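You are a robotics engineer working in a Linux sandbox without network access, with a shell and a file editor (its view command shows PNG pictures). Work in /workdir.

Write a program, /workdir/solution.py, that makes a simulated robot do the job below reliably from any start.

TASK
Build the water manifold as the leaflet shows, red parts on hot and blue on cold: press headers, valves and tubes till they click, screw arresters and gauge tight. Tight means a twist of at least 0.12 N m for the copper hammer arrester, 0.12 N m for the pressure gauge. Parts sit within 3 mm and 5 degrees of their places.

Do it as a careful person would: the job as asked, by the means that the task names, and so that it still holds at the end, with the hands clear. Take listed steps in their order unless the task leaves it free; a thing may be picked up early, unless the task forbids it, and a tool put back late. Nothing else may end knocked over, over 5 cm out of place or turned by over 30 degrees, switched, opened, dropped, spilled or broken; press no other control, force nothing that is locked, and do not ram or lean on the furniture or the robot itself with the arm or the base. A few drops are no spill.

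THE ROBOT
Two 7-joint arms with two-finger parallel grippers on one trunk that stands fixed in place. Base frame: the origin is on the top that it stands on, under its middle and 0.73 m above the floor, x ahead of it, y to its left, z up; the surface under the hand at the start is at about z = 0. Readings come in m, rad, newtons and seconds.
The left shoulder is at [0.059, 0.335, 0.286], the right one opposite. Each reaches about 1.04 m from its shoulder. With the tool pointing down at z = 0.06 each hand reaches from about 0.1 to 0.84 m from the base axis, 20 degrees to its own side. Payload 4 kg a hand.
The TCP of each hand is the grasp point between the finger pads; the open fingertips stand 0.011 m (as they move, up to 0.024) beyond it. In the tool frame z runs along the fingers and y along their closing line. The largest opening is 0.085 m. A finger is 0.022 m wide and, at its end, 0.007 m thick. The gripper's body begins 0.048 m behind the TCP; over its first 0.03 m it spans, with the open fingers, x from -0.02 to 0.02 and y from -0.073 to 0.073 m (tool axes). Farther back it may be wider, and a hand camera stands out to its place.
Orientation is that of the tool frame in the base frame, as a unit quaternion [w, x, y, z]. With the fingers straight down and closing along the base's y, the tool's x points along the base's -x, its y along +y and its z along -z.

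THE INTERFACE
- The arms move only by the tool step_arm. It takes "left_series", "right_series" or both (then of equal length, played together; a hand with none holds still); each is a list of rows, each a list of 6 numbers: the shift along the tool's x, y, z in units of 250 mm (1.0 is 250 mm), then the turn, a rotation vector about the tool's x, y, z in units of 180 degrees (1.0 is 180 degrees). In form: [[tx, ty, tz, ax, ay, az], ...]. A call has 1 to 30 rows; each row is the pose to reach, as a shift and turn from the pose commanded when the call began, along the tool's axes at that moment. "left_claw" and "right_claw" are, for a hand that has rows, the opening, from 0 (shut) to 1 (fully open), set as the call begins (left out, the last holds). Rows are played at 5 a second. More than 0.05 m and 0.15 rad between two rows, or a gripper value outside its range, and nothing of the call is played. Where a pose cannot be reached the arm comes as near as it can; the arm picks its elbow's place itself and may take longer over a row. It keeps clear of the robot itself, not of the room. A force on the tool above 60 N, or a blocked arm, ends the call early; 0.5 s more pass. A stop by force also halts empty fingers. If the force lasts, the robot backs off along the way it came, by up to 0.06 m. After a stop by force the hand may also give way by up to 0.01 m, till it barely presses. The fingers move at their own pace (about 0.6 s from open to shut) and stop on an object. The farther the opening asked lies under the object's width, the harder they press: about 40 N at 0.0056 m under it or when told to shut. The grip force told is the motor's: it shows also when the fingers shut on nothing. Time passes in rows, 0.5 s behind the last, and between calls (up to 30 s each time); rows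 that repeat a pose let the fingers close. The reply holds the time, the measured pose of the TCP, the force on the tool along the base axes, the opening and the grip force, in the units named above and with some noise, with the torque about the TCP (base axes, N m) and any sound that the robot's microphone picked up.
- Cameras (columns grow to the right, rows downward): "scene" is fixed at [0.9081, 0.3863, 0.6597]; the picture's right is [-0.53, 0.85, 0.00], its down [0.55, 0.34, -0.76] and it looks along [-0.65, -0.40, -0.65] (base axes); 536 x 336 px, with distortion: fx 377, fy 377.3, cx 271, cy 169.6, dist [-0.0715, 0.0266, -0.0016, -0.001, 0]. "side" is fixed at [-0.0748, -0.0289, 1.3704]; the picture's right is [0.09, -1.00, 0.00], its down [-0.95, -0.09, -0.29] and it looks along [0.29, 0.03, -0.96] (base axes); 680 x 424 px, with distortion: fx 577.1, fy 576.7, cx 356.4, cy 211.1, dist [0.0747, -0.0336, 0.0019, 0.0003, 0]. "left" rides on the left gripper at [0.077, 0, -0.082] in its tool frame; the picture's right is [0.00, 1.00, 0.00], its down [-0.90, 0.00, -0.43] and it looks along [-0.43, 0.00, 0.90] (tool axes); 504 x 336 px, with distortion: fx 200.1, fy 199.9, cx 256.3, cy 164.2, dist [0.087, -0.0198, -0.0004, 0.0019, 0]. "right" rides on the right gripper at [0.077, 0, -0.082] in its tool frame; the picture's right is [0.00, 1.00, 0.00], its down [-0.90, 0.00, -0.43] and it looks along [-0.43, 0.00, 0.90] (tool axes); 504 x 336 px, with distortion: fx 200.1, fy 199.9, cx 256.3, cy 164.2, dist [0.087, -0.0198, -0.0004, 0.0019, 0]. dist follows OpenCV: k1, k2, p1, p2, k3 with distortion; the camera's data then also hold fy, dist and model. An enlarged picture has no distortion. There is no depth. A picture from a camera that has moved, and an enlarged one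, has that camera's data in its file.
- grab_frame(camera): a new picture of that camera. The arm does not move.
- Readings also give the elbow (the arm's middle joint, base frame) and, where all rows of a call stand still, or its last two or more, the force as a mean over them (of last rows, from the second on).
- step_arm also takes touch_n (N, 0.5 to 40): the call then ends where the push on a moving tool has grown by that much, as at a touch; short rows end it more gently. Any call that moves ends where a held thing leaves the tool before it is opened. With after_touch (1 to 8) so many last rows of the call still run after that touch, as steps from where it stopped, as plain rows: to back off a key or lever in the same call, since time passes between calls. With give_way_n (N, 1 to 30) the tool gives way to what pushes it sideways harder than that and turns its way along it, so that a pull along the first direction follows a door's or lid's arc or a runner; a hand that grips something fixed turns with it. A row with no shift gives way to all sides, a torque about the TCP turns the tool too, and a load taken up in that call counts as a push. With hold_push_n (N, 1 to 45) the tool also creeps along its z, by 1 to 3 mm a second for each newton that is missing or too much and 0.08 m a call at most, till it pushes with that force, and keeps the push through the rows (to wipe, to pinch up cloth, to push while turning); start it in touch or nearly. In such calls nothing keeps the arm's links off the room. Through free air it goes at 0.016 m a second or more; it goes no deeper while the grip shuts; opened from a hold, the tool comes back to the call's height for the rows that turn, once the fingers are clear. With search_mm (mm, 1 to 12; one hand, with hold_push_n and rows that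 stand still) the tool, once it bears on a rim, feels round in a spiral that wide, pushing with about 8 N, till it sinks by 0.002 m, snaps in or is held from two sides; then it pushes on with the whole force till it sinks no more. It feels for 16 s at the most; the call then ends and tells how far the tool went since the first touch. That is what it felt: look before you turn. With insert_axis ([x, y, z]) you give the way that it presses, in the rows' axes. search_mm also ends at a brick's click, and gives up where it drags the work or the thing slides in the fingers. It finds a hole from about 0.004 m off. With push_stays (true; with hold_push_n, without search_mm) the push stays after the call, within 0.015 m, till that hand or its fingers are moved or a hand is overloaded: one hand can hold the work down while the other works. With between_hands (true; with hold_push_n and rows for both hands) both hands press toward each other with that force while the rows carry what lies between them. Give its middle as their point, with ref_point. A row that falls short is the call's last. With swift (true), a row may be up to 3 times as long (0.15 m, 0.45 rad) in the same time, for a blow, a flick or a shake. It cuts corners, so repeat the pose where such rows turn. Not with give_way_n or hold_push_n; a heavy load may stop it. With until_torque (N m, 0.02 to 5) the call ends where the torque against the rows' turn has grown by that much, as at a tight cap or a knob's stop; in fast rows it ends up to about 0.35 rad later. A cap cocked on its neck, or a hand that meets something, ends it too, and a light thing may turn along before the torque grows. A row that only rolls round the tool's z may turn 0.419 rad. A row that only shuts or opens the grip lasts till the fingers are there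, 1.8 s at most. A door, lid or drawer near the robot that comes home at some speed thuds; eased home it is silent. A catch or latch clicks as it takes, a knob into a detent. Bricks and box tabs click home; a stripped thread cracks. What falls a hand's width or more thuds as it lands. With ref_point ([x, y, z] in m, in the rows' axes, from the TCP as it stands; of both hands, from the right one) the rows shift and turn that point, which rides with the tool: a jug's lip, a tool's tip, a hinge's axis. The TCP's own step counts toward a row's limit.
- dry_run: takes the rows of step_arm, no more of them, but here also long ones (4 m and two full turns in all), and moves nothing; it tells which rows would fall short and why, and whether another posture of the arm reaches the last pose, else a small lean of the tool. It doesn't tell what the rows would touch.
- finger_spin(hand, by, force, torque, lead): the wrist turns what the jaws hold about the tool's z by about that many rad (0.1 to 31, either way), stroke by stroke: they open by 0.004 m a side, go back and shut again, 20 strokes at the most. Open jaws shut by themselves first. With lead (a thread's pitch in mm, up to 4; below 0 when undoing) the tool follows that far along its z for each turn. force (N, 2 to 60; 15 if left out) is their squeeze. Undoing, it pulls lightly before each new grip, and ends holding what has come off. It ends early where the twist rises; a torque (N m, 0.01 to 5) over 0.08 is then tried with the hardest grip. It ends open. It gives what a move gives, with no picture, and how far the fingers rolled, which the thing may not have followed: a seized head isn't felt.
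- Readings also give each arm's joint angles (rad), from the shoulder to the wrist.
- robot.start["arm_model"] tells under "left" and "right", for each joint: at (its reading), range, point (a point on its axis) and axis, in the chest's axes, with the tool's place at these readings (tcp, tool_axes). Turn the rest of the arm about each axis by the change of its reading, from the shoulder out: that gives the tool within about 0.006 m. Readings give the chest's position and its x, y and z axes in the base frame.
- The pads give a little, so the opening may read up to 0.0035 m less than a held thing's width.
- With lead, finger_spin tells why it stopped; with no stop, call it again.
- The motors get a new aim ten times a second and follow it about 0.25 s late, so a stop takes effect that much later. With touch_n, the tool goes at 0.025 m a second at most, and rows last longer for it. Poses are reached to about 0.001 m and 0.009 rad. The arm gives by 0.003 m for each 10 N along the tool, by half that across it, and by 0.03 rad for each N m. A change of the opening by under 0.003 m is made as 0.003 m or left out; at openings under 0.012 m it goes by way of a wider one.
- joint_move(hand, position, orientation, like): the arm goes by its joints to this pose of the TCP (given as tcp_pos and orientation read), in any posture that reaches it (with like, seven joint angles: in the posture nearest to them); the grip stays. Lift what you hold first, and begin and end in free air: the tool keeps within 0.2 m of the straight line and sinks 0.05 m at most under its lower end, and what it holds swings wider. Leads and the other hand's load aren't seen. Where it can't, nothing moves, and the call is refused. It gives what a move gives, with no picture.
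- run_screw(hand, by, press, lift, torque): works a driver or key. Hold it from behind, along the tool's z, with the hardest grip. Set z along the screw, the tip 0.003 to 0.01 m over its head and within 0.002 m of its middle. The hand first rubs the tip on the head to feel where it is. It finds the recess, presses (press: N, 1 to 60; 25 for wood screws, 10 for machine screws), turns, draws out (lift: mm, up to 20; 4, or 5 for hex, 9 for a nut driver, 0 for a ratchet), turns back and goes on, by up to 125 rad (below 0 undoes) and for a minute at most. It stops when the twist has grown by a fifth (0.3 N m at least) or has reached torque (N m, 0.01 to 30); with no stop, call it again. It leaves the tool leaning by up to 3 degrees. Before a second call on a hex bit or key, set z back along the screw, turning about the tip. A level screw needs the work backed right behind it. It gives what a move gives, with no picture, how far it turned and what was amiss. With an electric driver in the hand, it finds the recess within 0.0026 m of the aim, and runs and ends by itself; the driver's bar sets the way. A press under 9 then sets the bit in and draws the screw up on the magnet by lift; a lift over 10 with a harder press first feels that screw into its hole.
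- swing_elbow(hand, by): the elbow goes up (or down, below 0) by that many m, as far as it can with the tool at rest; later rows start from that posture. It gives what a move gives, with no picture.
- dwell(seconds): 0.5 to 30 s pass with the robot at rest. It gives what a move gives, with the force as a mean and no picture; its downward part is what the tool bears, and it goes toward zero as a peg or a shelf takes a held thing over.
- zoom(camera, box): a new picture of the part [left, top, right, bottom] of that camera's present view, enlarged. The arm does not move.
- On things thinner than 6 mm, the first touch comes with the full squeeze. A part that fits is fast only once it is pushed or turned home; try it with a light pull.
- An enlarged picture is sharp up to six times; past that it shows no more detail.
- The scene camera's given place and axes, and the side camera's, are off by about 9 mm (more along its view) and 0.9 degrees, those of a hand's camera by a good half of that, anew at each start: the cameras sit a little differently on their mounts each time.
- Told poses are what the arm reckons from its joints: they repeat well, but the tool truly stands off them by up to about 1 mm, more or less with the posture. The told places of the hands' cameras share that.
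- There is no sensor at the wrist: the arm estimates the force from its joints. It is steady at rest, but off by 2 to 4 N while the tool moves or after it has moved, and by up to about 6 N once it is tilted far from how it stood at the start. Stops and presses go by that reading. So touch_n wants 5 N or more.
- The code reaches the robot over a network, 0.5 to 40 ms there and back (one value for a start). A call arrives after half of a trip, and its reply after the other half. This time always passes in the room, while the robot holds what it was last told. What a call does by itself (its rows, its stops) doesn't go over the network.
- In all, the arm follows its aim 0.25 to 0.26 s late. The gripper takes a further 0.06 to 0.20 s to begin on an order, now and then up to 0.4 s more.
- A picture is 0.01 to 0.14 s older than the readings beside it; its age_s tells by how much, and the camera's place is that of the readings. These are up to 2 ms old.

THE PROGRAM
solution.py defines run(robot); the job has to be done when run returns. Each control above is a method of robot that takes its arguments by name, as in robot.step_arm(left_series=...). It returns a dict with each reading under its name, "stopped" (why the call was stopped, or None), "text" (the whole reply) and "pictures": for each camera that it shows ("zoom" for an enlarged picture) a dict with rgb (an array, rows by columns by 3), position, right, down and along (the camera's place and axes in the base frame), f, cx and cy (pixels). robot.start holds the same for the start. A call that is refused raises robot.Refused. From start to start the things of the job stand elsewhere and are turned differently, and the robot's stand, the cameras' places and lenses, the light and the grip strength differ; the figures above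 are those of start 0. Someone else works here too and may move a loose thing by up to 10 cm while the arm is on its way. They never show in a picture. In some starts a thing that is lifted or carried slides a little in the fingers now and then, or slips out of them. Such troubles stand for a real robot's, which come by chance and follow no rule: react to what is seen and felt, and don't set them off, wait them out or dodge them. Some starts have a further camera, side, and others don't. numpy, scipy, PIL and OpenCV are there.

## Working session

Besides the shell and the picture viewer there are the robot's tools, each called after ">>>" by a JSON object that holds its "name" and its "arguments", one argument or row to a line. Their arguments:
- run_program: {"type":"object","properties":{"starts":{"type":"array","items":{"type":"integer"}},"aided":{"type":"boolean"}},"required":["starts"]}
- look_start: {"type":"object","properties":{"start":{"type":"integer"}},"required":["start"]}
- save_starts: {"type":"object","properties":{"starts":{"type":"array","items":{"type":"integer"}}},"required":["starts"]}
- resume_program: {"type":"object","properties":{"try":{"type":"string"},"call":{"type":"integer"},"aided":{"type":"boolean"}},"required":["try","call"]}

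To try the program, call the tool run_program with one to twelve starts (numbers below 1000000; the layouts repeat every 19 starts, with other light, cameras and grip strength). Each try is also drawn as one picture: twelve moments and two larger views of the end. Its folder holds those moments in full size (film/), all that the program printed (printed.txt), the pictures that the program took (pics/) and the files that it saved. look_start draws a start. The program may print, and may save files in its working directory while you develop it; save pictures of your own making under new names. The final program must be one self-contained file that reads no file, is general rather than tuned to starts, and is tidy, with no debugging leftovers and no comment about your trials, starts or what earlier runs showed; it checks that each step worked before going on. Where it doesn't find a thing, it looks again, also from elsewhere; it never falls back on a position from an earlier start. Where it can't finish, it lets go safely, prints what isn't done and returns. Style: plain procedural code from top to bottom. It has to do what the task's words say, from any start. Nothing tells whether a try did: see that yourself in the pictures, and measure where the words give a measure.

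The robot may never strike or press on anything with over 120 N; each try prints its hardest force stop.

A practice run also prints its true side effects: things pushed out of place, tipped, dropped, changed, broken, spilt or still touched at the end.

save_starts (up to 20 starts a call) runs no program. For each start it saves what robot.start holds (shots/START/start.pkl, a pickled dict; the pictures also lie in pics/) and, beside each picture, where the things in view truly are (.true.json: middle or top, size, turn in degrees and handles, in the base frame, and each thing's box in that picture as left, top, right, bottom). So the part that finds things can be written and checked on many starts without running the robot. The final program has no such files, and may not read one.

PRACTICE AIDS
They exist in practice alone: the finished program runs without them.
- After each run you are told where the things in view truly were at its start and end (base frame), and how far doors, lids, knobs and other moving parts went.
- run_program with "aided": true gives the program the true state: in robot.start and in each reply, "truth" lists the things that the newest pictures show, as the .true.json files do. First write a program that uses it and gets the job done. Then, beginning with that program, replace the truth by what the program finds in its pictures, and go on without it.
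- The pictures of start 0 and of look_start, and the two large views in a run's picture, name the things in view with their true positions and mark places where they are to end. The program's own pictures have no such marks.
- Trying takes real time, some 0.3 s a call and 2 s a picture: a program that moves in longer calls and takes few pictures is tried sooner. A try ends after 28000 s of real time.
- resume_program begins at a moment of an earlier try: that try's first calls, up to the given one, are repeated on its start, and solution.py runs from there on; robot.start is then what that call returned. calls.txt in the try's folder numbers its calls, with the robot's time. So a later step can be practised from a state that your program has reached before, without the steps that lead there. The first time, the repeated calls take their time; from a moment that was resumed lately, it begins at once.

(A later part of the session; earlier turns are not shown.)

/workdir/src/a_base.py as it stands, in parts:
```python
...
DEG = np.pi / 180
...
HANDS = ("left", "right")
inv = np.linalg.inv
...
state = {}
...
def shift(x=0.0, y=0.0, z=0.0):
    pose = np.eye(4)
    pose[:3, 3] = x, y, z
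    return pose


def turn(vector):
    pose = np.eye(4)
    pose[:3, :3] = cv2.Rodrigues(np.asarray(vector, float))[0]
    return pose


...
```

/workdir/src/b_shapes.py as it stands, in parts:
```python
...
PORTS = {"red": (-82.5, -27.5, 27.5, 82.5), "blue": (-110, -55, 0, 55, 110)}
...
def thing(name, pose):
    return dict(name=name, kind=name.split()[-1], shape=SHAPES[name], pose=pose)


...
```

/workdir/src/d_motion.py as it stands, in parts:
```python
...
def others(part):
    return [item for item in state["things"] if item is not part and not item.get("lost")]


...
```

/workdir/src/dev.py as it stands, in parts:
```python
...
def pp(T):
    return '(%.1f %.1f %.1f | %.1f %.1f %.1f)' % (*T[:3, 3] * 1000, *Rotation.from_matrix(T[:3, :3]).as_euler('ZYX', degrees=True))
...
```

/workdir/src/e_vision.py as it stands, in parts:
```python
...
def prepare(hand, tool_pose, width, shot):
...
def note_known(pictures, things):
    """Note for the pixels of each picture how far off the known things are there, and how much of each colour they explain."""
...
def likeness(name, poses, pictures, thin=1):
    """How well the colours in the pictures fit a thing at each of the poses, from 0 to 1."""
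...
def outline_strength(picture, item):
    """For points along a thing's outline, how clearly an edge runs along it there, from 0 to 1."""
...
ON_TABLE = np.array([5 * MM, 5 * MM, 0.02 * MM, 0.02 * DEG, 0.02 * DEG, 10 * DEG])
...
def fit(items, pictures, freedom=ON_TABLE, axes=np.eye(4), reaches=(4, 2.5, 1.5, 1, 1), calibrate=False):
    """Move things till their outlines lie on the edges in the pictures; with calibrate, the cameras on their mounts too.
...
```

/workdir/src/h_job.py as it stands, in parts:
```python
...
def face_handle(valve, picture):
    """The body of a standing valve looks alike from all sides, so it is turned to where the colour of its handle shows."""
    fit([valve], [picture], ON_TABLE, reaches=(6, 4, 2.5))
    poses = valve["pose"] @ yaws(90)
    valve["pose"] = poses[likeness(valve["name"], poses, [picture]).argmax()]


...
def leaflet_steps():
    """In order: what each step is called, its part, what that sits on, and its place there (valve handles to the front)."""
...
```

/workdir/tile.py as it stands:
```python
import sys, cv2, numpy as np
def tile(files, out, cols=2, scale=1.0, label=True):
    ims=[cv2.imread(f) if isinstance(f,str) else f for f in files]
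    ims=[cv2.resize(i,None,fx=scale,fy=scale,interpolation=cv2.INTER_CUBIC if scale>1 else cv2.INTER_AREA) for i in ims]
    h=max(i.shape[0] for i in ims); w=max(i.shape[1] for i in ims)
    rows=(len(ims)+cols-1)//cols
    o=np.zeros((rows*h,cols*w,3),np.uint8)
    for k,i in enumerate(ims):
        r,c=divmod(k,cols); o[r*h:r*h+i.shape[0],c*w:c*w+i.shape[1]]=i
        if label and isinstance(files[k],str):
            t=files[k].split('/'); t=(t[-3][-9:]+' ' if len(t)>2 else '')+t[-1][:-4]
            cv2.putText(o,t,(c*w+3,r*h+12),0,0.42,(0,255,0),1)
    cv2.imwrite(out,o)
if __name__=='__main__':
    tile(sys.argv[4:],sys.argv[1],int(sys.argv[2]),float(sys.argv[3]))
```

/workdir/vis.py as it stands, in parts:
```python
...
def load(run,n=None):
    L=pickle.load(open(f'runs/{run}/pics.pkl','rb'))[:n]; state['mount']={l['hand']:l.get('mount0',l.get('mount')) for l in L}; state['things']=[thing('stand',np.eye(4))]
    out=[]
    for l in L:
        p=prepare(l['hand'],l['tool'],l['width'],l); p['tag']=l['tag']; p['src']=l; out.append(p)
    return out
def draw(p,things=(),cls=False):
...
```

>>> {"name": "run_program", "arguments": {
  "starts": [6000,6001,6002,6003,6004,6005,6006,6007,6008,6009,6010,6011]
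}}

```text
start 6000: the program ran to its end; ended at 2185 s after 873 calls; force stops 0; side effects: none; picture: runs/034_start6000/film.png
truly, at the start (base frame, m): hot water header middle [0.407, 0.577, 0.015], turned -88.0 degrees; cold water header middle [0.487, 0.407, 0.026], turned -88.0 degrees; copper hammer arrester middle [0.477, 0.676, 0.014], turned -105.0 degrees; copper hammer arrester middle [0.347, 0.234, 0.014], turned -170.0 degrees; pressure gauge middle [0.1, 0.111, 0.024], turned 56.0 degrees; blue handled valve middle [0.143, 0.32, 0.011], turned 165.0 degrees; blue handled valve middle [0.096, 0.221, 0.011], turned -110.0 degrees; blue handled valve middle [0.464, 0.12, 0.011], turned -141.0 degrees; red handled valve middle [0.126, 0.479, 0.011], turned 20.0 degrees; red handled valve middle [0.172, 0.585, 0.011], turned 72.0 degrees; red handled valve middle [0.097, 0.691, 0.011], turned 25.0 degrees; red tube middle [0.24, 0.742, 0.051], turned -90.0 degrees; red tube middle [0.3, 0.742, 0.051], turned -90.0 degrees; red tube middle [0.36, 0.742, 0.051], turned -90.0 degrees; blue tube middle [0.24, 0.112, 0.051], turned -90.0 degrees; blue tube middle [0.3, 0.112, 0.051], turned -90.0 degrees
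truly, at the end (base frame, m): hot water header middle [0.242, 0.427, 0.044], turned -90.0 degrees; cold water header middle [0.328, 0.427, 0.044], turned -90.0 degrees; copper hammer arrester middle [0.242, 0.344, 0.102], turned 0.0 degrees; copper hammer arrester middle [0.328, 0.372, 0.102], turned -149.0 degrees; pressure gauge middle [0.328, 0.317, 0.076], turned -6.0 degrees; blue handled valve middle [0.322, 0.427, 0.082], turned -90.0 degrees; blue handled valve middle [0.322, 0.482, 0.082], turned -90.0 degrees; blue handled valve middle [0.322, 0.537, 0.082], turned -90.0 degrees; red handled valve middle [0.236, 0.454, 0.082], turned -90.0 degrees; red handled valve middle [0.236, 0.4, 0.082], turned -91.0 degrees; red handled valve middle [0.236, 0.509, 0.082], turned -90.0 degrees; red tube middle [0.242, 0.399, 0.139], turned -60.0 degrees; red tube middle [0.242, 0.454, 0.139], turned 180.0 degrees; red tube middle [0.242, 0.509, 0.139], turned -91.0 degrees; blue tube middle [0.328, 0.537, 0.139], turned -30.0 degrees; blue tube middle [0.328, 0.427, 0.139], turned -1.0 degrees
Trying again: the left arm was stopped on its way: stopped (left hand): the held thing left the tool; the commanded pose is now the measured one
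Trying again: the left arm was stopped on its way: stopped (left hand): the held thing left the tool; the commanded pose is now the measured one
Trying again: the left arm was stopped on its way: stopped (left hand): the held thing left the tool; the commanded pose is now the measured one
Trying again: the red valve slipped in the fingers
Trying again: the left arm was stopped on its way: stopped (left hand): the held thing left the tool; the commanded pose is now the measured one
Trying again: the red valve slipped in the fingers
Trying again: the left arm was stopped on its way: stopped (left hand): the held thing left the tool; the commanded pose is now the measured one
The manifold is built.

start 6001: the program ran to its end; ended at 2103 s after 814 calls; force stops 0; side effects: none; picture: runs/034_start6001/film.png
truly, at the start (base frame, m): hot water header middle [0.409, 0.083, 0.026], turned -94.0 degrees; cold water header middle [0.484, 0.106, 0.026], turned -93.0 degrees; copper hammer arrester middle [0.482, 0.335, 0.014], turned 80.0 degrees; copper hammer arrester middle [0.526, -0.168, 0.014], turned 89.0 degrees; pressure gauge middle [0.41, -0.255, 0.024], turned 55.0 degrees; blue handled valve middle [0.182, -0.203, 0.011], turned 6.0 degrees; blue handled valve middle [0.205, -0.302, 0.011], turned -171.0 degrees; blue handled valve middle [0.4, -0.12, 0.011], turned -36.0 degrees; red handled valve middle [0.406, 0.387, 0.011], turned -73.0 degrees; red handled valve middle [0.164, 0.272, 0.011], turned -145.0 degrees; red handled valve middle [0.394, 0.255, 0.011], turned -159.0 degrees; red tube middle [0.24, 0.442, 0.051], turned -90.0 degrees; red tube middle [0.3, 0.442, 0.051], turned -90.0 degrees; red tube middle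 [0.36, 0.442, 0.051], turned -90.0 degrees; blue tube middle [0.24, -0.188, 0.051], turned -90.0 degrees; blue tube middle [0.3, -0.188, 0.051], turned -90.0 degrees
truly, at the end (base frame, m): hot water header middle [0.242, 0.127, 0.044], turned -90.0 degrees; cold water header middle [0.328, 0.127, 0.044], turned -90.0 degrees; copper hammer arrester middle [0.328, 0.072, 0.102], turned 154.0 degrees; copper hammer arrester middle [0.242, 0.044, 0.102], turned 152.0 degrees; pressure gauge middle [0.328, 0.017, 0.076], turned 90.0 degrees; blue handled valve middle [0.322, 0.182, 0.082], turned -91.0 degrees; blue handled valve middle [0.322, 0.237, 0.082], turned -89.0 degrees; blue handled valve middle [0.322, 0.127, 0.082], turned -90.0 degrees; red handled valve middle [0.236, 0.209, 0.082], turned -89.0 degrees; red handled valve middle [0.236, 0.099, 0.082], turned -90.0 degrees; red handled valve middle [0.236, 0.154, 0.082], turned -90.0 degrees; red tube middle [0.242, 0.099, 0.139], turned -113.0 degrees; red tube middle [0.242, 0.154, 0.139], turned -150.0 degrees; red tube middle [0.242, 0.209, 0.139], turned -160.0 degrees; blue tube middle [0.328, 0.237, 0.139], turned -30.0 degrees; blue tube middle [0.328, 0.127, 0.139], turned -90.0 degrees
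Trying again: the right arm was stopped on its way: stopped (right hand): the held thing left the tool; the commanded pose is now the measured one
Trying again: the blue valve slipped in the fingers
Trying again: the left arm was stopped on its way: stopped (left hand): the held thing left the tool; the commanded pose is now the measured one
Trying again: the grip on the blue valve failed
Trying again: the blue valve would not go onto its seat
Trying again: the left arm was stopped on its way: stopped (left hand): the held thing left the tool; the commanded pose is now the measured one
Trying again: the left arm was stopped on its way: stopped (left hand): the held thing left the tool; the commanded pose is now the measured one
The manifold is built.

start 6002: the program ran to its end; ended at 1597 s after 604 calls; force stops 0; side effects: none; picture: runs/034_start6002/film.png
truly, at the start (base frame, m): hot water header middle [0.409, 0.049, 0.026], turned -89.0 degrees; cold water header middle [0.469, 0.099, 0.026], turned -94.0 degrees; copper hammer arrester middle [0.538, 0.319, 0.014], turned 10.0 degrees; copper hammer arrester middle [0.133, -0.186, 0.014], turned 47.0 degrees; pressure gauge middle [0.397, -0.351, 0.024], turned -14.0 degrees; blue handled valve middle [0.436, -0.259, 0.011], turned 161.0 degrees; blue handled valve middle [0.256, -0.226, 0.011], turned 7.0 degrees; blue handled valve middle [0.325, -0.165, 0.011], turned 139.0 degrees; red handled valve middle [0.23, 0.24, 0.011], turned 32.0 degrees; red handled valve middle [0.007, 0.159, 0.011], turned 129.0 degrees; red handled valve middle [0.183, 0.147, 0.011], turned 7.0 degrees; red tube middle [0.24, 0.342, 0.051], turned -90.0 degrees; red tube middle [0.3,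 0.342, 0.051], turned -90.0 degrees; red tube middle [0.36, 0.342, 0.051], turned -90.0 degrees; blue tube middle [0.24, -0.288, 0.051], turned -90.0 degrees; blue tube middle [0.3, -0.288, 0.051], turned -90.0 degrees
truly, at the end (base frame, m): hot water header middle [0.242, 0.027, 0.044], turned -90.0 degrees; cold water header middle [0.328, 0.027, 0.044], turned -90.0 degrees; copper hammer arrester middle [0.242, -0.056, 0.102], turned 2.0 degrees; copper hammer arrester middle [0.328, -0.028, 0.102], turned -33.0 degrees; pressure gauge middle [0.328, -0.083, 0.076], turned 15.0 degrees; blue handled valve middle [0.321, 0.137, 0.082], turned -90.0 degrees; blue handled valve middle [0.322, 0.082, 0.082], turned -88.0 degrees; blue handled valve middle [0.322, 0.027, 0.082], turned -90.0 degrees; red handled valve middle [0.236, 0.055, 0.082], turned -91.0 degrees; red handled valve middle [0.236, 0.109, 0.082], turned -89.0 degrees; red handled valve middle [0.236, -0.001, 0.082], turned -90.0 degrees; red tube middle [0.242, -0.001, 0.139], turned -90.0 degrees; red tube middle [0.242, 0.054, 0.139], turned 180.0 degrees; red tube middle [0.242, 0.109, 0.139], turned -180.0 degrees; blue tube middle [0.328, 0.137, 0.139], turned 0.0 degrees; blue tube middle [0.328, 0.027, 0.139], turned -120.0 degrees
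The manifold is built.

start 6003: the program ran to its end; ended at 1452 s after 583 calls; force stops 0; side effects: none; picture: runs/034_start6003/film.png
truly, at the start (base frame, m): hot water header middle [0.383, 0.43, 0.026], turned -90.0 degrees; cold water header middle [0.467, 0.426, 0.026], turned -94.0 degrees; copper hammer arrester middle [0.077, 0.62, 0.014], turned -78.0 degrees; copper hammer arrester middle [0.3, 0.178, 0.014], turned 175.0 degrees; pressure gauge middle [0.485, 0.087, 0.024], turned -130.0 degrees; blue handled valve middle [0.182, 0.318, 0.011], turned -13.0 degrees; blue handled valve middle [0.234, 0.048, 0.011], turned -179.0 degrees; blue handled valve middle [0.43, 0.227, 0.011], turned -78.0 degrees; red handled valve middle [0.117, 0.504, 0.011], turned 21.0 degrees; red handled valve middle [0.181, 0.389, 0.011], turned -11.0 degrees; red handled valve middle [0.389, 0.612, 0.011], turned 152.0 degrees; red tube middle [0.24, 0.742, 0.051], turned -90.0 degrees; red tube middle [0.3, 0.742, 0.051], turned -90.0 degrees; red tube middle [0.36, 0.742, 0.051], turned -90.0 degrees; blue tube middle [0.24, 0.112, 0.051], turned -90.0 degrees; blue tube middle [0.3, 0.112, 0.051], turned -90.0 degrees
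truly, at the end (base frame, m): hot water header middle [0.242, 0.427, 0.044], turned -90.0 degrees; cold water header middle [0.328, 0.427, 0.044], turned -90.0 degrees; copper hammer arrester middle [0.242, 0.344, 0.102], turned -117.0 degrees; copper hammer arrester middle [0.328, 0.372, 0.102], turned 92.0 degrees; pressure gauge middle [0.328, 0.317, 0.076], turned -129.0 degrees; blue handled valve middle [0.322, 0.427, 0.082], turned -90.0 degrees; blue handled valve middle [0.322, 0.537, 0.082], turned -91.0 degrees; blue handled valve middle [0.322, 0.482, 0.082], turned -90.0 degrees; red handled valve middle [0.236, 0.513, 0.082], turned -121.0 degrees; red handled valve middle [0.236, 0.399, 0.082], turned -90.0 degrees; red handled valve middle [0.236, 0.455, 0.082], turned -91.0 degrees; red tube middle [0.242, 0.399, 0.139], turned -90.0 degrees; red tube middle [0.242, 0.454, 0.139], turned 180.0 degrees; red tube middle [0.242, 0.509, 0.139], turned -60.0 degrees; blue tube middle [0.328, 0.537, 0.139], turned 60.0 degrees; blue tube middle [0.328, 0.427, 0.139], turned 30.0 degrees
The manifold is built.

start 6004: the program ran to its end; ended at 1752 s after 682 calls; force stops 0; side effects: none; picture: runs/034_start6004/film.png
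truly, at the start (base frame, m): hot water header middle [0.403, 0.028, 0.026], turned -85.0 degrees; cold water header middle [0.464, -0.006, 0.026], turned -91.0 degrees; copper hammer arrester middle [0.442, 0.195, 0.014], turned 163.0 degrees; copper hammer arrester middle [0.459, -0.339, 0.014], turned 33.0 degrees; pressure gauge middle [0.466, -0.203, 0.024], turned -47.0 degrees; blue handled valve middle [0.147, -0.116, 0.011], turned 0.0 degrees; blue handled valve middle [0.302, -0.165, 0.012], turned 56.0 degrees; blue handled valve middle [0.324, -0.369, 0.011], turned -10.0 degrees; red handled valve middle [0.127, 0.04, 0.011], turned 13.0 degrees; red handled valve middle [0.341, 0.262, 0.011], turned 71.0 degrees; red handled valve middle [0.497, 0.296, 0.011], turned -77.0 degrees; red tube middle [0.24, 0.342, 0.051], turned -90.0 degrees; red tube middle [0.3, 0.342, 0.051], turned -90.0 degrees; red tube middle [0.36, 0.342, 0.051], turned -90.0 degrees; blue tube middle [0.24, -0.288, 0.051], turned -90.0 degrees; blue tube middle [0.3, -0.288, 0.051], turned -90.0 degrees
truly, at the end (base frame, m): hot water header middle [0.242, 0.027, 0.044], turned -90.0 degrees; cold water header middle [0.328, 0.027, 0.044], turned -90.0 degrees; copper hammer arrester middle [0.328, -0.028, 0.102], turned -154.0 degrees; copper hammer arrester middle [0.242, -0.056, 0.102], turned 150.0 degrees; pressure gauge middle [0.328, -0.083, 0.076], turned -105.0 degrees; blue handled valve middle [0.322, 0.082, 0.082], turned -89.0 degrees; blue handled valve middle [0.322, 0.027, 0.082], turned -90.0 degrees; blue handled valve middle [0.322, 0.137, 0.082], turned -90.0 degrees; red handled valve middle [0.236, -0.001, 0.082], turned -89.0 degrees; red handled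 valve middle [0.236, 0.054, 0.082], turned -90.0 degrees; red handled valve middle [0.235, 0.109, 0.082], turned -90.0 degrees; red tube middle [0.242, -0.001, 0.139], turned -60.0 degrees; red tube middle [0.242, 0.054, 0.139], turned 180.0 degrees; red tube middle [0.242, 0.109, 0.139], turned -179.0 degrees; blue tube middle [0.328, 0.137, 0.139], turned -1.0 degrees; blue tube middle [0.328, 0.082, 0.139], turned -51.0 degrees
Trying again: the gauge slipped in the fingers
Trying again: the arrester slipped in the fingers
Trying again: the red valve slipped in the fingers
The manifold is built.

start 6005: the program ran to its end; ended at 1615 s after 670 calls; force stops 0; side effects: none; picture: runs/034_start6005/film.png
truly, at the start (base frame, m): hot water header middle [0.396, -0.002, 0.026], turned -86.0 degrees; cold water header middle [0.458, 0.004, 0.026], turned -90.0 degrees; copper hammer arrester middle [0.49, 0.236, 0.014], turned -125.0 degrees; copper hammer arrester middle [0.405, -0.32, 0.014], turned -41.0 degrees; pressure gauge middle [0.311, -0.219, 0.024], turned -48.0 degrees; blue handled valve middle [0.104, -0.125, 0.011], turned -135.0 degrees; blue handled valve middle [0.099, -0.216, 0.011], turned -12.0 degrees; blue handled valve middle [0.297, -0.371, 0.011], turned -156.0 degrees; red handled valve middle [0.459, 0.33, 0.011], turned -108.0 degrees; red handled valve middle [0.161, 0.217, 0.011], turned 172.0 degrees; red handled valve middle [0.151, 0.111, 0.011], turned 2.0 degrees; red tube middle [0.24, 0.342, 0.051], turned -90.0 degrees; red tube middle [0.3, 0.342, 0.051], turned -90.0 degrees; red tube middle [0.36, 0.342, 0.051], turned -90.0 degrees; blue tube middle [0.24, -0.288, 0.051], turned -90.0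 degrees; blue tube middle [0.3, -0.288, 0.051], turned -90.0 degrees
truly, at the end (base frame, m): hot water header middle [0.242, 0.027, 0.044], turned -90.0 degrees; cold water header middle [0.328, 0.027, 0.044], turned -90.0 degrees; copper hammer arrester middle [0.242, -0.056, 0.102], turned -87.0 degrees; copper hammer arrester middle [0.328, -0.028, 0.102], turned 96.0 degrees; pressure gauge middle [0.328, -0.083, 0.076], turned -49.0 degrees; blue handled valve middle [0.322, 0.027, 0.082], turned -89.0 degrees; blue handled valve middle [0.322, 0.082, 0.082], turned -90.0 degrees; blue handled valve middle [0.322, 0.137, 0.082], turned -89.0 degrees; red handled valve middle [0.236, 0.109, 0.082], turned -89.0 degrees; red handled valve middle [0.236, 0.054, 0.082], turned -90.0 degrees; red handled valve middle [0.236, -0.001, 0.082], turned -89.0 degrees; red tube middle [0.242, -0.001, 0.139], turned -151.0 degrees; red tube middle [0.242, 0.054, 0.139], turned 179.0 degrees; red tube middle [0.242, 0.109, 0.139], turned 179.0 degrees; blue tube middle [0.328, 0.137, 0.139], turned -89.0 degrees; blue tube middle [0.328, 0.027, 0.139], turned -60.0 degrees
Trying again: the left arm was stopped on its way: stopped (left hand): the held thing left the tool; the commanded pose is now the measured one
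The manifold is built.

start 6006: the program ran to its end; ended at 1351 s after 516 calls; force stops 0; side effects: none; picture: runs/034_start6006/film.png
truly, at the start (base frame, m): hot water header middle [0.425, 0.054, 0.026], turned -88.0 degrees; cold water header middle [0.481, 0.037, 0.026], turned -91.0 degrees; copper hammer arrester middle [0.314, 0.217, 0.014], turned 12.0 degrees; copper hammer arrester middle [0.477, -0.142, 0.05], turned 101.0 degrees; pressure gauge middle [0.556, -0.267, 0.024], turned -177.0 degrees; blue handled valve middle [0.438, -0.295, 0.011], turned -6.0 degrees; blue handled valve middle [0.436, -0.192, 0.011], turned 12.0 degrees; blue handled valve middle [0.211, -0.415, 0.011], turned -43.0 degrees; red handled valve middle [0.416, 0.238, 0.011], turned 82.0 degrees; red handled valve middle [0.179, 0.117, 0.012], turned -35.0 degrees; red handled valve middle [0.544, 0.322, 0.011], turned -130.0 degrees; red tube middle [0.24, 0.342, 0.051], turned -90.0 degrees; red tube middle [0.3, 0.342, 0.051], turned -90.0 degrees; red tube middle [0.36, 0.342, 0.051], turned -90.0 degrees; blue tube middle [0.24, -0.288, 0.051], turned -90.0 degrees; blue tube middle [0.3, -0.288, 0.051], turned -90.0 degrees
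truly, at the end (base frame, m): hot water header middle [0.242, 0.027, 0.044], turned -90.0 degrees; cold water header middle [0.328, 0.027, 0.044], turned -90.0 degrees; copper hammer arrester middle [0.242, -0.056, 0.102], turned -120.0 degrees; copper hammer arrester middle [0.328, -0.028, 0.102], turned 147.0 degrees; pressure gauge middle [0.328, -0.083, 0.076], turned -108.0 degrees; blue handled valve middle [0.322, 0.082, 0.082], turned -91.0 degrees; blue handled valve middle [0.322, 0.027, 0.082], turned -91.0 degrees; blue handled valve middle [0.322, 0.137, 0.082], turned -90.0 degrees; red handled valve middle [0.236, 0.054, 0.082], turned -90.0 degrees; red handled valve middle [0.236, -0.001, 0.082], turned -89.0 degrees; red handled valve middle [0.235, 0.109, 0.082], turned -89.0 degrees; red tube middle [0.242, -0.001, 0.139], turned -150.0 degrees; red tube middle [0.242, 0.054, 0.139], turned -180.0 degrees; red tube middle [0.242, 0.109, 0.139], turned -150.0 degrees; blue tube middle [0.328, 0.137, 0.139], turned -121.0 degrees; blue tube middle [0.328, 0.027, 0.139], turned -91.0 degrees
The manifold is built.

start 6007: the program ran to its end; ended at 1872 s after 732 calls; force stops 0; side effects: none; picture: runs/034_start6007/film.png
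truly, at the start (base frame, m): hot water header middle [0.395, 0.106, 0.026], turned -98.0 degrees; cold water header middle [0.468, 0.034, 0.026], turned -89.0 degrees; copper hammer arrester middle [0.514, 0.358, 0.014], turned -74.0 degrees; copper hammer arrester middle [0.272, -0.121, 0.014], turned 8.0 degrees; pressure gauge middle [0.404, -0.294, 0.024], turned -95.0 degrees; blue handled valve middle [0.165, -0.104, 0.011], turned -170.0 degrees; blue handled valve middle [0.143, -0.225, 0.011], turned 98.0 degrees; blue handled valve middle [0.186, -0.348, 0.011], turned -47.0 degrees; red handled valve middle [0.18, 0.071, 0.012], turned -24.0 degrees; red handled valve middle [0.406, 0.306, 0.011], turned 167.0 degrees; red handled valve middle [0.232, 0.286, 0.011], turned 168.0 degrees; red tube middle [0.24, 0.392, 0.051], turned -90.0 degrees; red tube middle [0.3, 0.392, 0.051], turned -90.0 degrees; red tube middle [0.36, 0.392, 0.051], turned -90.0 degrees; blue tube middle [0.24, -0.238, 0.051], turned -90.0 degrees; blue tube middle [0.3, -0.238, 0.051], turned -90.0 degrees
truly, at the end (base frame, m): hot water header middle [0.242, 0.077, 0.044], turned -90.0 degrees; cold water header middle [0.328, 0.077, 0.044], turned -90.0 degrees; copper hammer arrester middle [0.242, -0.006, 0.102], turned -74.0 degrees; copper hammer arrester middle [0.328, 0.022, 0.102], turned 29.0 degrees; pressure gauge middle [0.328, -0.033, 0.076], turned -125.0 degrees; blue handled valve middle [0.322, 0.077, 0.082], turned -89.0 degrees; blue handled valve middle [0.322, 0.132, 0.082], turned -90.0 degrees; blue handled valve middle [0.321, 0.187, 0.082], turned -89.0 degrees; red handled valve middle [0.236, 0.049, 0.082], turned -89.0 degrees; red handled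 valve middle [0.235, 0.16, 0.082], turned -92.0 degrees; red handled valve middle [0.236, 0.104, 0.082], turned -90.0 degrees; red tube middle [0.242, 0.049, 0.139], turned -60.0 degrees; red tube middle [0.242, 0.104, 0.139], turned -120.0 degrees; red tube middle [0.242, 0.159, 0.139], turned 180.0 degrees; blue tube middle [0.328, 0.187, 0.139], turned 1.0 degrees; blue tube middle [0.328, 0.077, 0.139], turned -119.0 degrees
Trying again: the left arm was stopped on its way: stopped (left hand): the held thing left the tool; the commanded pose is now the measured one
Trying again: the gauge slipped in the fingers
Trying again: the left arm was stopped on its way: stopped (left hand): the held thing left the tool; the commanded pose is now the measured one
Trying again: the left arm was stopped on its way: stopped (left hand): the held thing left the tool; the commanded pose is now the measured one
The manifold is built.

start 6008: the program ran to its end; ended at 1831 s after 733 calls; force stops 0; side effects: none; picture: runs/034_start6008/film.png
truly, at the start (base frame, m): hot water header middle [0.405, 0.165, 0.015], turned 90.0 degrees; cold water header middle [0.471, 0.027, 0.026], turned -90.0 degrees; copper hammer arrester middle [0.565, 0.324, 0.014], turned 162.0 degrees; copper hammer arrester middle [0.265, -0.35, 0.014], turned -12.0 degrees; pressure gauge middle [0.509, -0.355, 0.024], turned 130.0 degrees; blue handled valve middle [0.172, -0.054, 0.011], turned -72.0 degrees; blue handled valve middle [0.048, -0.106, 0.011], turned -110.0 degrees; blue handled valve middle [0.304, -0.164, 0.012], turned 47.0 degrees; red handled valve middle [0.189, 0.353, 0.012], turned 5.0 degrees; red handled valve middle [0.149, 0.153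, 0.011], turned 90.0 degrees; red handled valve middle [0.119, 0.237, 0.011], turned 4.0 degrees; red tube middle [0.24, 0.342, 0.051], turned -90.0 degrees; red tube middle [0.3, 0.342, 0.051], turned -90.0 degrees; red tube middle [0.36, 0.342, 0.051], turned -90.0 degrees; blue tube middle [0.24, -0.288, 0.051], turned -90.0 degrees; blue tube middle [0.3, -0.288, 0.051], turned -90.0 degrees
truly, at the end (base frame, m): hot water header middle [0.242, 0.027, 0.044], turned -90.0 degrees; cold water header middle [0.328, 0.027, 0.044], turned -90.0 degrees; copper hammer arrester middle [0.242, -0.055, 0.102], turned 31.0 degrees; copper hammer arrester middle [0.328, -0.028, 0.102], turned 55.0 degrees; pressure gauge middle [0.328, -0.083, 0.076], turned 174.0 degrees; blue handled valve middle [0.322, 0.027, 0.082], turned -91.0 degrees; blue handled valve middle [0.322, 0.137, 0.082], turned -89.0 degrees; blue handled valve middle [0.322, 0.082, 0.082], turned -91.0 degrees; red handled valve middle [0.236, 0.109, 0.082], turned -89.0 degrees; red handled valve middle [0.236, -0.001, 0.082], turned -90.0 degrees; red handled valve middle [0.236, 0.055, 0.082], turned -90.0 degrees; red tube middle [0.242, 0.0, 0.139], turned -90.0 degrees; red tube middle [0.242, 0.055, 0.139], turned -180.0 degrees; red tube middle [0.242, 0.11, 0.139], turned -140.0 degrees; blue tube middle [0.328, 0.137, 0.139], turned 44.0 degrees; blue tube middle [0.328, 0.027, 0.139], turned -104.0 degrees
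Trying again: the right arm was stopped on its way: stopped (right hand): the held thing left the tool; the commanded pose is now the measured one
Trying again: the blue valve slipped in the fingers
Trying again: the left arm was stopped on its way: stopped (left hand): the held thing left the tool; the commanded pose is now the measured one
The manifold is built.

start 6009: the program ran to its end; ended at 1795 s after 731 calls; force stops 0; side effects: none; picture: runs/034_start6009/film.png
truly, at the start (base frame, m): hot water header middle [0.4, 0.012, 0.015], turned -97.0 degrees; cold water header middle [0.479, -0.006, 0.026], turned -89.0 degrees; copper hammer arrester middle [0.41, 0.169, 0.014], turned 56.0 degrees; copper hammer arrester middle [0.321, -0.235, 0.014], turned -160.0 degrees; pressure gauge middle [0.328, -0.152, 0.024], turned -99.0 degrees; blue handled valve middle [0.462, -0.272, 0.011], turned 22.0 degrees; blue handled valve middle [0.153, 0.052, 0.011], turned -15.0 degrees; blue handled valve middle [0.239, -0.222, 0.011], turned -70.0 degrees; red handled valve middle [0.194, 0.302, 0.011], turned 109.0 degrees; red handled valve middle [0.339, 0.258, 0.011], turned -46.0 degrees; red handled valve middle [0.427, 0.294, 0.011], turned 12.0 degrees; red tube middle [0.24, 0.342, 0.051], turned -90.0 degrees; red tube middle [0.3, 0.342, 0.051], turned -90.0 degrees; red tube middle [0.36, 0.342, 0.051], turned -90.0 degrees; blue tube middle [0.24, -0.288, 0.051], turned -90.0 degrees; blue tube middle [0.3, -0.288, 0.051], turned -90.0 degrees
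truly, at the end (base frame, m): hot water header middle [0.242, 0.027, 0.044], turned -90.0 degrees; cold water header middle [0.328, 0.027, 0.044], turned -90.0 degrees; copper hammer arrester middle [0.242, -0.056, 0.102], turned 3.0 degrees; copper hammer arrester middle [0.328, -0.028, 0.102], turned 176.0 degrees; pressure gauge middle [0.328, -0.083, 0.076], turned -109.0 degrees; blue handled valve middle [0.322, 0.137, 0.082], turned -90.0 degrees; blue handled valve middle [0.322, 0.027, 0.082], turned -89.0 degrees; blue handled valve middle [0.322, 0.082, 0.082], turned -91.0 degrees; red handled valve middle [0.236, 0.054, 0.082], turned -90.0 degrees; red handled valve middle [0.236, 0.0, 0.082], turned -90.0 degrees; red handled valve middle [0.236, 0.11, 0.082], turned -91.0 degrees; red tube middle [0.242, -0.001, 0.139], turned -150.0 degrees; red tube middle [0.242, 0.054, 0.139], turned -180.0 degrees; red tube middle [0.242, 0.109, 0.139], turned -180.0 degrees; blue tube middle [0.328, 0.137, 0.139], turned -1.0 degrees; blue tube middle [0.328, 0.082, 0.139], turned -31.0 degrees
Trying again: the blue valve slipped in the fingers
Trying again: the blue valve slipped in the fingers
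Trying again: the red valve slipped in the fingers
The manifold is built.

start 6010: the program ran to its end; ended at 1530 s after 560 calls; force stops 0; side effects: none; picture: runs/034_start6010/film.png
truly, at the start (base frame, m): hot water header middle [0.408, 0.037, 0.026], turned -89.0 degrees; cold water header middle [0.456, 0.093, 0.026], turned -90.0 degrees; copper hammer arrester middle [0.266, 0.317, 0.014], turned 156.0 degrees; copper hammer arrester middle [0.475, -0.268, 0.014], turned 147.0 degrees; pressure gauge middle [0.296, -0.103, 0.024], turned -159.0 degrees; blue handled valve middle [0.462, -0.136, 0.011], turned -176.0 degrees; blue handled valve middle [0.311, -0.183, 0.011], turned 76.0 degrees; blue handled valve middle [0.171, -0.057, 0.011], turned 155.0 degrees; red handled valve middle [0.049, 0.195, 0.011], turned 177.0 degrees; red handled valve middle [0.371, 0.306, 0.011], turned 28.0 degrees; red handled valve middle [0.151, 0.266, 0.011], turned 15.0 degrees; red tube middle [0.24, 0.392, 0.051], turned -90.0 degrees; red tube middle [0.3, 0.392, 0.051], turned -90.0 degrees; red tube middle [0.36, 0.392, 0.051], turned -90.0 degrees; blue tube middle [0.24, -0.238, 0.051], turned -90.0 degrees; blue tube middle [0.3, -0.238, 0.051], turned -90.0 degrees
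truly, at the end (base frame, m): hot water header middle [0.242, 0.077, 0.044], turned -90.0 degrees; cold water header middle [0.328, 0.077, 0.044], turned -90.0 degrees; copper hammer arrester middle [0.328, 0.022, 0.102], turned 121.0 degrees; copper hammer arrester middle [0.242, -0.006, 0.102], turned 121.0 degrees; pressure gauge middle [0.328, -0.033, 0.076], turned -163.0 degrees; blue handled valve middle [0.322, 0.077, 0.082], turned -91.0 degrees; blue handled valve middle [0.322, 0.187, 0.082], turned -90.0 degrees; blue handled valve middle [0.322, 0.132, 0.082], turned -90.0 degrees; red handled valve middle [0.236, 0.105, 0.082], turned -91.0 degrees; red handled valve middle [0.236, 0.16, 0.082], turned -91.0 degrees; red handled valve middle [0.236, 0.05, 0.082], turned -90.0 degrees; red tube middle [0.242, 0.049, 0.139], turned -61.0 degrees; red tube middle [0.242, 0.104, 0.139], turned 179.0 degrees; red tube middle [0.242, 0.159, 0.139], turned -120.0 degrees; blue tube middle [0.328, 0.187, 0.139], turned -119.0 degrees; blue tube middle [0.328, 0.077, 0.139], turned 1.0 degrees
The manifold is built.

start 6011: the program ran to its end; ended at 1431 s after 560 calls; force stops 0; side effects: none; picture: runs/034_start6011/film.png
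truly, at the start (base frame, m): hot water header middle [0.404, 0.083, 0.026], turned -95.0 degrees; cold water header middle [0.473, -0.007, 0.026], turned -90.0 degrees; copper hammer arrester middle [0.115, 0.195, 0.014], turned 132.0 degrees; copper hammer arrester middle [0.445, -0.326, 0.014], turned 29.0 degrees; pressure gauge middle [0.386, -0.196, 0.024], turned -111.0 degrees; blue handled valve middle [0.116, -0.063, 0.011], turned 110.0 degrees; blue handled valve middle [0.277, -0.177, 0.011], turned 113.0 degrees; blue handled valve middle [0.131, -0.232, 0.011], turned -66.0 degrees; red handled valve middle [0.55, 0.313, 0.011], turned -115.0 degrees; red handled valve middle [0.243, 0.244, 0.011], turned -14.0 degrees; red handled valve middle [0.442, 0.34, 0.011], turned -167.0 degrees; red tube middle [0.24, 0.342, 0.051], turned -90.0 degrees; red tube middle [0.3, 0.342, 0.051], turned -90.0 degrees; red tube middle [0.36, 0.342, 0.051], turned -90.0 degrees; blue tube middle [0.24, -0.288, 0.051], turned -90.0 degrees; blue tube middle [0.3, -0.288, 0.051], turned -90.0 degrees
truly, at the end (base frame, m): hot water header middle [0.242, 0.027, 0.044], turned -90.0 degrees; cold water header middle [0.328, 0.027, 0.044], turned -90.0 degrees; copper hammer arrester middle [0.328, -0.028, 0.102], turned -27.0 degrees; copper hammer arrester middle [0.242, -0.055, 0.102], turned 121.0 degrees; pressure gauge middle [0.328, -0.083, 0.076], turned -143.0 degrees; blue handled valve middle [0.322, 0.082, 0.082], turned -89.0 degrees; blue handled valve middle [0.322, 0.027, 0.082], turned -91.0 degrees; blue handled valve middle [0.322, 0.137, 0.082], turned -89.0 degrees; red handled valve middle [0.236, 0.109, 0.082], turned -90.0 degrees;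 red handled valve middle [0.236, 0.0, 0.082], turned -91.0 degrees; red handled valve middle [0.236, 0.054, 0.082], turned -89.0 degrees; red tube middle [0.242, 0.0, 0.139], turned -60.0 degrees; red tube middle [0.242, 0.055, 0.139], turned 180.0 degrees; red tube middle [0.242, 0.11, 0.139], turned -121.0 degrees; blue tube middle [0.328, 0.137, 0.139], turned -90.0 degrees; blue tube middle [0.328, 0.027, 0.139], turned -30.0 degrees
The manifold is built.
```

```bash
cd /workdir; ls runs/034_start6003 runs/034_start6003/pics | head -150 | tr '\n' ' '; echo; head -5 runs/034_start6003/calls.txt | cut -c1-300; grep -n "hold_push" runs/034_start6003/calls.txt | cut -c1-160
```

```text
runs/034_start6003: calls.txt film film.png pics printed.txt solution.py  runs/034_start6003/pics: 000_left.json 000_left.png 000_right.json 000_right.png 000_scene.json 000_scene.png 000_side.json 000_side.png 001_zoom.json 001_zoom.png 002_zoom.json 002_zoom.png 007_zoom.json 007_zoom.png 008_zoom.json 008_zoom.png 011_zoom.json 011_zoom.png 012_zoom.json 012_zoom.png 014_zoom.json 014_zoom.png 015_zoom.json 015_zoom.png 018_zoom.json 018_zoom.png 019_zoom.json 019_zoom.png 022_zoom.json 022_zoom.png 023_zoom.json 023_zoom.png 025_zoom.json 025_zoom.png 026_zoom.json 026_zoom.png 029_zoom.json 029_zoom.png 030_zoom.json 030_zoom.png 033_zoom.json 033_zoom.png 034_zoom.json 034_zoom.png 040_zoom.json 040_zoom.png 041_zoom.json 041_zoom.png 044_zoom.json 044_zoom.png 045_zoom.json 045_zoom.png 047_zoom.json 047_zoom.png 048_zoom.json 048_zoom.png 052_zoom.json 052_zoom.png 053_zoom.json 053_zoom.png 055_zoom.json 055_zoom.png 056_zoom.json 056_zoom.png 057_zoom.json 057_zoom.png 058_zoom.json 058_zoom.png 065_zoom.json 065_zoom.png 071_zoom.json 071_zoom.png 076_zoom.json 076_zoom.png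 087_zoom.json 087_zoom.png 099_zoom.json 099_zoom.png 108_zoom.json 108_zoom.png 120_zoom.json 120_zoom.png 127_zoom.json 127_zoom.png 140_zoom.json 140_zoom.png 157_zoom.json 157_zoom.png 164_zoom.json 164_zoom.png 177_zoom.json 177_zoom.png 192_zoom.json 192_zoom.png 202_zoom.json 202_zoom.png 215_zoom.json 215_zoom.png 235_zoom.json 235_zoom.png 242_zoom.json 242_zoom.png 253_zoom.json 253_zoom.png 271_zoom.json 271_zoom.png 279_zoom.json 279_zoom.png 291_zoom.json 291_zoom.png 305_zoom.json 305_zoom.png 322_zoom.json 322_zoom.png 330_zoom.json 330_zoom.png 341_zoom.json 341_zoom.png 355_zoom.json 355_zoom.png 368_zoom.json 368_zoom.png 385_zoom.json 385_zoom.png 398_zoom.json 398_zoom.png 409_zoom.json 409_zoom.png 424_zoom.json 424_zoom.png 433_zoom.json 433_zoom.png 443_zoom.json 443_zoom.png 459_zoom.json 459_zoom.png 466_zoom.json 466_zoom.png 473_zoom.json 473_zoom.png 480_zoom.json 
1 0.0 s zoom
2 0.1 s zoom
3 4.1 s joint_move
4 8.2 s joint_move
5 10.9 s joint_move
```

```bash
cd /workdir && sed -n 425,482p runs/034_start6003/calls.txt | tr '\n' ';'; echo; for n in 424 433 443 459 466 473 480; do python -c "
import json,numpy as np
d=json.load(open('runs/034_start6003/pics/${n}_zoom.json')); print($n, np.round(d['position'],3), np.round(d['along'],2), round(d['f']))"; done; ls runs/034_start6003/pics | tail -40 | grep png | tr '\n' ' '; python - <<'EOF'
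import cv2,numpy as np
ims=[cv2.imread(f'/workdir/runs/034_start6003/pics/{n}_zoom.png') for n in (443,459,466,473)]
for i,n in zip(ims,(443,459,466,473)): cv2.putText(i,str(n),(5,20),0,0.7,(0,255,0),2)
cv2.imwrite('/workdir/tmp/o.png',np.vstack([np.hstack(ims[:2]),np.hstack(ims[2:])]))
EOF
```

```text
425 1177.9 s step_arm;426 1179.8 s step_arm;427 1180.5 s step_arm;428 1181.6 s step_arm;429 1183.1 s step_arm;430 1183.1 s zoom;431 1184.8 s step_arm;432 1187.7 s step_arm;433 1189.7 s step_arm;434 1191.2 s step_arm;435 1192.3 s step_arm;436 1193.9 s step_arm;437 1193.9 s zoom;438 1195.6 s step_arm;439 1198.4 s step_arm;440 1200.0 s step_arm;441 1201.5 s step_arm;442 1202.8 s step_arm;443 1204.3 s step_arm;444 1204.3 s zoom;445 1206.0 s step_arm;446 1208.9 s step_arm;447 1209.8 s step_arm;448 1211.3 s step_arm;449 1212.6 s step_arm;450 1214.1 s step_arm;451 1215.4 s step_arm;452 1216.4 s joint_move;453 1218.1 s step_arm;454 1220.0 s step_arm;455 1220.7 s step_arm;456 1221.6 s step_arm;457 1223.5 s step_arm;458 1225.5 s step_arm;459 1234.7 s joint_move;460 1234.7 s zoom;461 1235.5 s step_arm;462 1238.5 s step_arm;463 1239.4 s step_arm;464 1240.5 s step_arm;465 1247.7 s joint_move;466 1249.4 s joint_move;467 1252.3 s joint_move;468 1253.2 s step_arm;469 1253.2 s zoom;470 1254.1 s step_arm;471 1254.1 s zoom;472 1254.9 s step_arm;473 1256.6 s step_arm;474 1258.5 s step_arm;475 1259.2 s step_arm;476 1260.3 s step_arm;477 1262.0 s step_arm;478 1263.5 s step_arm;479 1269.7 s joint_move;480 1271.0 s step_arm;481 1271.0 s zoom;482 1271.8 s step_arm;
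424 [0.405 0.687 0.182] [ 0.14 -0.41 -0.9 ] 740
433 [0.236 0.532 0.218] [ 0.   -0.43 -0.9 ] 360
443 [0.053 0.593 0.18 ] [-0.25 -0.   -0.97] 592
459 [0.143 0.664 0.182] [-0.   -0.43 -0.9 ] 740
466 [0.237 0.432 0.217] [ 0.    0.43 -0.9 ] 360
473 [0.237 0.432 0.236] [ 0.    0.43 -0.9 ] 749
480 [0.237 0.433 0.235] [-0.    0.43 -0.9 ] 749
480_zoom.png 487_zoom.png 504_zoom.png 513_zoom.png 515_zoom.png 525_zoom.png 535_zoom.png 537_zoom.png 547_zoom.png 556_zoom.png 558_zoom.png 569_zoom.png 579_zoom.png 581_zoom.png 592_zoom.png 599_zoom.png 601_zoom.png 611_zoom.png 619_zoom.png 621_zoom.png 
```

View /workdir/tmp/o.png

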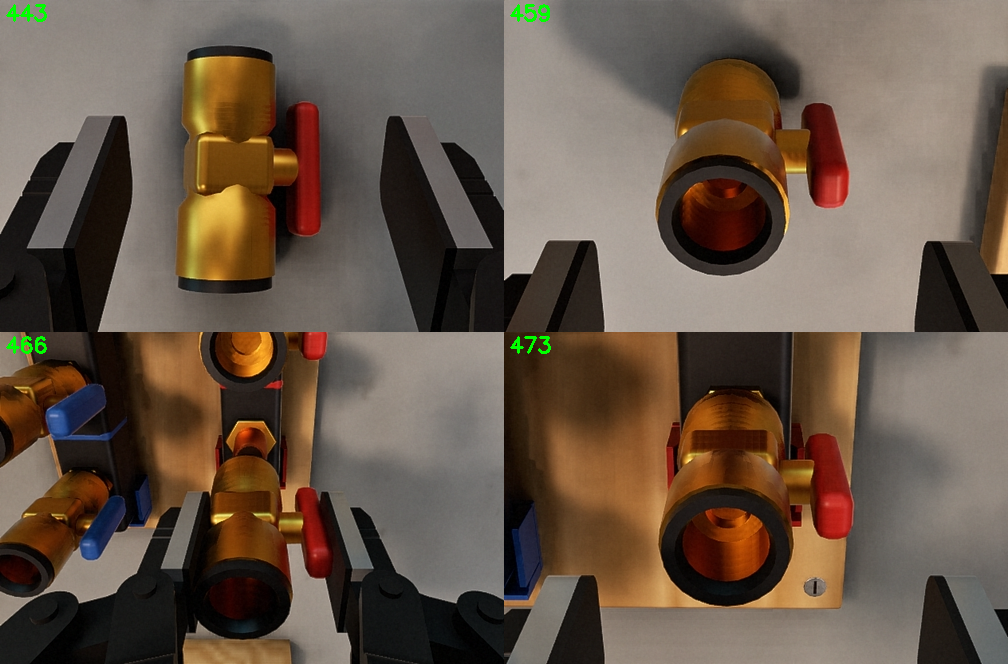

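```bash
cd /workdir && python - <<'EOF'
import cv2,numpy as np
N=(473,480,487,579)
ims=[cv2.imread(f'/workdir/runs/034_start6003/pics/{n}_zoom.png') for n in N]
for i,n in zip(ims,N): cv2.putText(i,str(n),(5,20),0,0.7,(0,255,0),2)
cv2.imwrite('/workdir/tmp/o.png',np.vstack([np.hstack(ims[:2]),np.hstack(ims[2:])]))
EOF
for n in 473 480 487; do cat runs/034_start6003/pics/${n}_zoom.json | tr -d ' \n' | cut -c1-420; echo; done
```

```text
{"position":[0.237,0.4325,0.236],"right":[-1.0,-0.0049,-0.0024],"down":[-0.0055,0.9012,0.4332],"along":[0.0,0.4332,-0.9013],"f":748.8,"cx":251.6,"cy":146.1,"age_s":0.044}

{"position":[0.2374,0.4329,0.2347],"right":[-1.0,-0.0034,0.0038],"down":[-0.0015,0.9025,0.4307],"along":[-0.005,0.4307,-0.9025],"f":748.8,"cx":257.1,"cy":146.1,"age_s":0.034}

{"position":[0.2365,0.4328,0.2345],"right":[-1.0,-0.0027,-0.0017],"down":[-0.0031,0.9018,0.4321],"along":[0.0004,0.4321,-0.9018],"f":748.2,"cx":251.7,"cy":142.4,"age_s":0.038}
```

View /workdir/tmp/o.png

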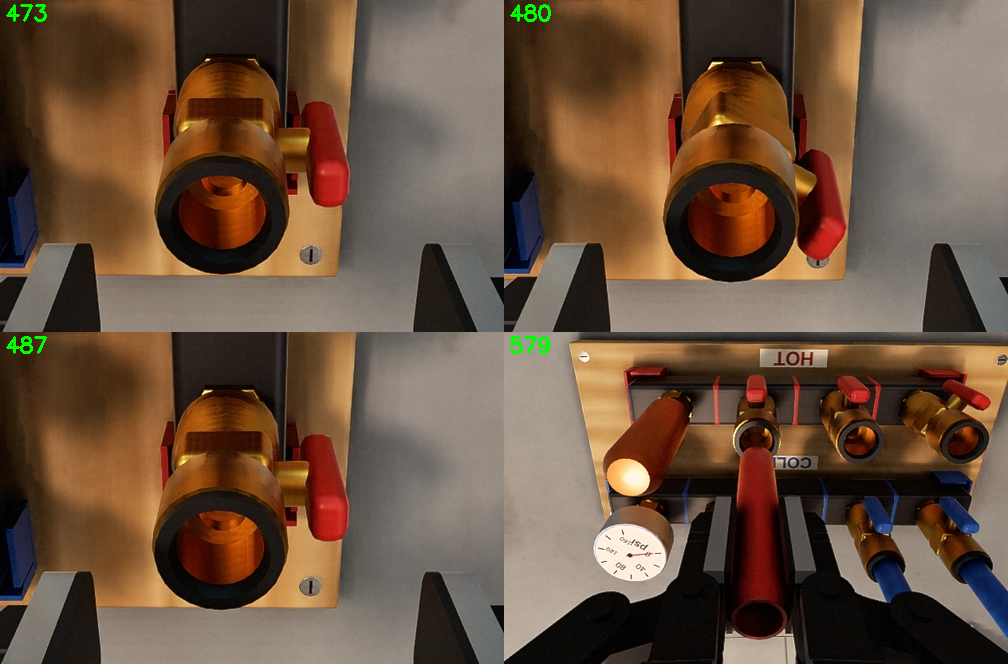

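```bash
cd /workdir && cat > t20.py <<'EOF'
exec(open('/workdir/vis.py').read())
import json
def jpic(run,n,hand='left',width=0.052):
    d=json.load(open(f'runs/{run}/pics/{n}_zoom.json')); eye=shift(*d['position']); eye[:3,:3]=Rotation.from_matrix(np.c_[d['right'],d['down'],d['along']]).as_matrix()
    m=shift(0.077,0,-0.082); m[:3,:3]=Rotation.from_matrix(np.c_[[0,1,0],[-.9,0,-.433],[-.433,0,.9]]).as_matrix()
    state.setdefault('mount',{h:m for h in HANDS})
    return prepare(hand,eye@inv(m),width,dict(d,rgb=cv2.imread(f'runs/{run}/pics/{n}_zoom.png')[:,:,::-1]))
def scene6003():
    board=thing('board',shift(0.285,0.427)); state['board']=board; done={'board':board}; state['things']=[thing('stand',np.eye(4)),board]
    for label,name,seat,place in leaflet_steps()[:11]:
        done[label]=thing(name,done[seat]['pose']@place); state['things'].append(done[label])
    v=done['red valve 3']; P=[jpic('034_start6003',n) for n in (473,480,487)]
    fit([board,done['red header'],v],[P[0],P[2]],freedom=ON_TABLE/100,reaches=(8,6,4,3,2,1),calibrate=True)
    return v,P
if __name__=='__main__':
    v,P=scene6003(); goal=v['pose']; ims=[]
    for p in P:
        v['pose']=goal; note_known([p],others(v)); fit([v],[p],ON_TABLE,reaches=(6,4,2.5)); print('prefit',pp(inv(goal)@v['pose']))
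        A=np.arange(-60,61,4); poses=v['pose']@np.array([turn(Z*a*DEG) for a in A]); print(A); print((100*likeness(v['name'],poses,[p])).round().astype(int))
        model=dict(solids=[dict(piece, sharp=piece["colour"] in PORTS) for piece in v["shape"]["solids"]])
        E=[outline_strength(p,dict(pose=q,shape=model)) for q in poses]; print(np.array([100*e.sum()/(len(e)+15) for e in E]).round().astype(int))
        v['pose']=goal; face_handle(v,p); s=fit([v],[p],ON_TABLE,reaches=(6,4,2.5,1.5,1)); print(s,pp(inv(goal)@v['pose']))
        ims.append(draw(p,[v],True))
    tile(ims,'tmp/o.png',3,0.8)
EOF
python t20.py
```

```text
prefit (-0.7 0.6 0.0 | -0.6 -0.0 -0.0)
[-60 -56 -52 -48 -44 -40 -36 -32 -28 -24 -20 -16 -12  -8  -4   0   4   8  12  16  20  24  28  32  36  40  44  48  52  56  60]
[30 31 36 36 14 18 27 27 41 44 44 51 53 48 53 50 50 47 44 43 42 44 37 35 53 54 30 33 20 12 16]
[ 8 13  4 19 21 23 16  5  3  6  8 10 16 18 36 61 53 41 37 36 25 10 27 22 31 33 14  6 12  8  6]
[np.float64(0.8011695906432749)] (-0.8 0.7 0.0 | 28.6 -0.0 -0.0)
prefit (-0.6 0.0 0.0 | -1.5 -0.0 -0.0)
[-60 -56 -52 -48 -44 -40 -36 -32 -28 -24 -20 -16 -12  -8  -4   0   4   8  12  16  20  24  28  32  36  40  44  48  52  56  60]
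[31 33 33 33 36 50 55 56 58 53 48 43 39 38 32 30 29 22 22 21 13 13 13 16 17 19 21 18 17 12 12]
[23 10  5 28 22 21 11 53 53 18 19 21 20 20 25 22 26 17 17 23 29 33 14  9 24 26 29  4  4 11  5]
[np.float64(0.8726114649681529)] (-0.4 -0.0 0.0 | -31.3 -0.0 0.0)
prefit (-0.6 0.1 0.0 | -0.9 -0.0 -0.0)
[-60 -56 -52 -48 -44 -40 -36 -32 -28 -24 -20 -16 -12  -8  -4   0   4   8  12  16  20  24  28  32  36  40  44  48  52  56  60]
[30 32 35 35 15 19 26 26 41 45 47 54 51 47 53 52 52 47 47 43 42 44 37 34 54 54 31 33 22 11 16]
[11 13  7 20 21 25 14  5  6  7  8 11 17 20 37 61 54 40 39 37 22 12 26 22 33 33 14  5 13 11  5]
[np.float64(0.7810650887573964)] (-0.7 0.1 0.0 | 28.3 -0.0 -0.0)
```

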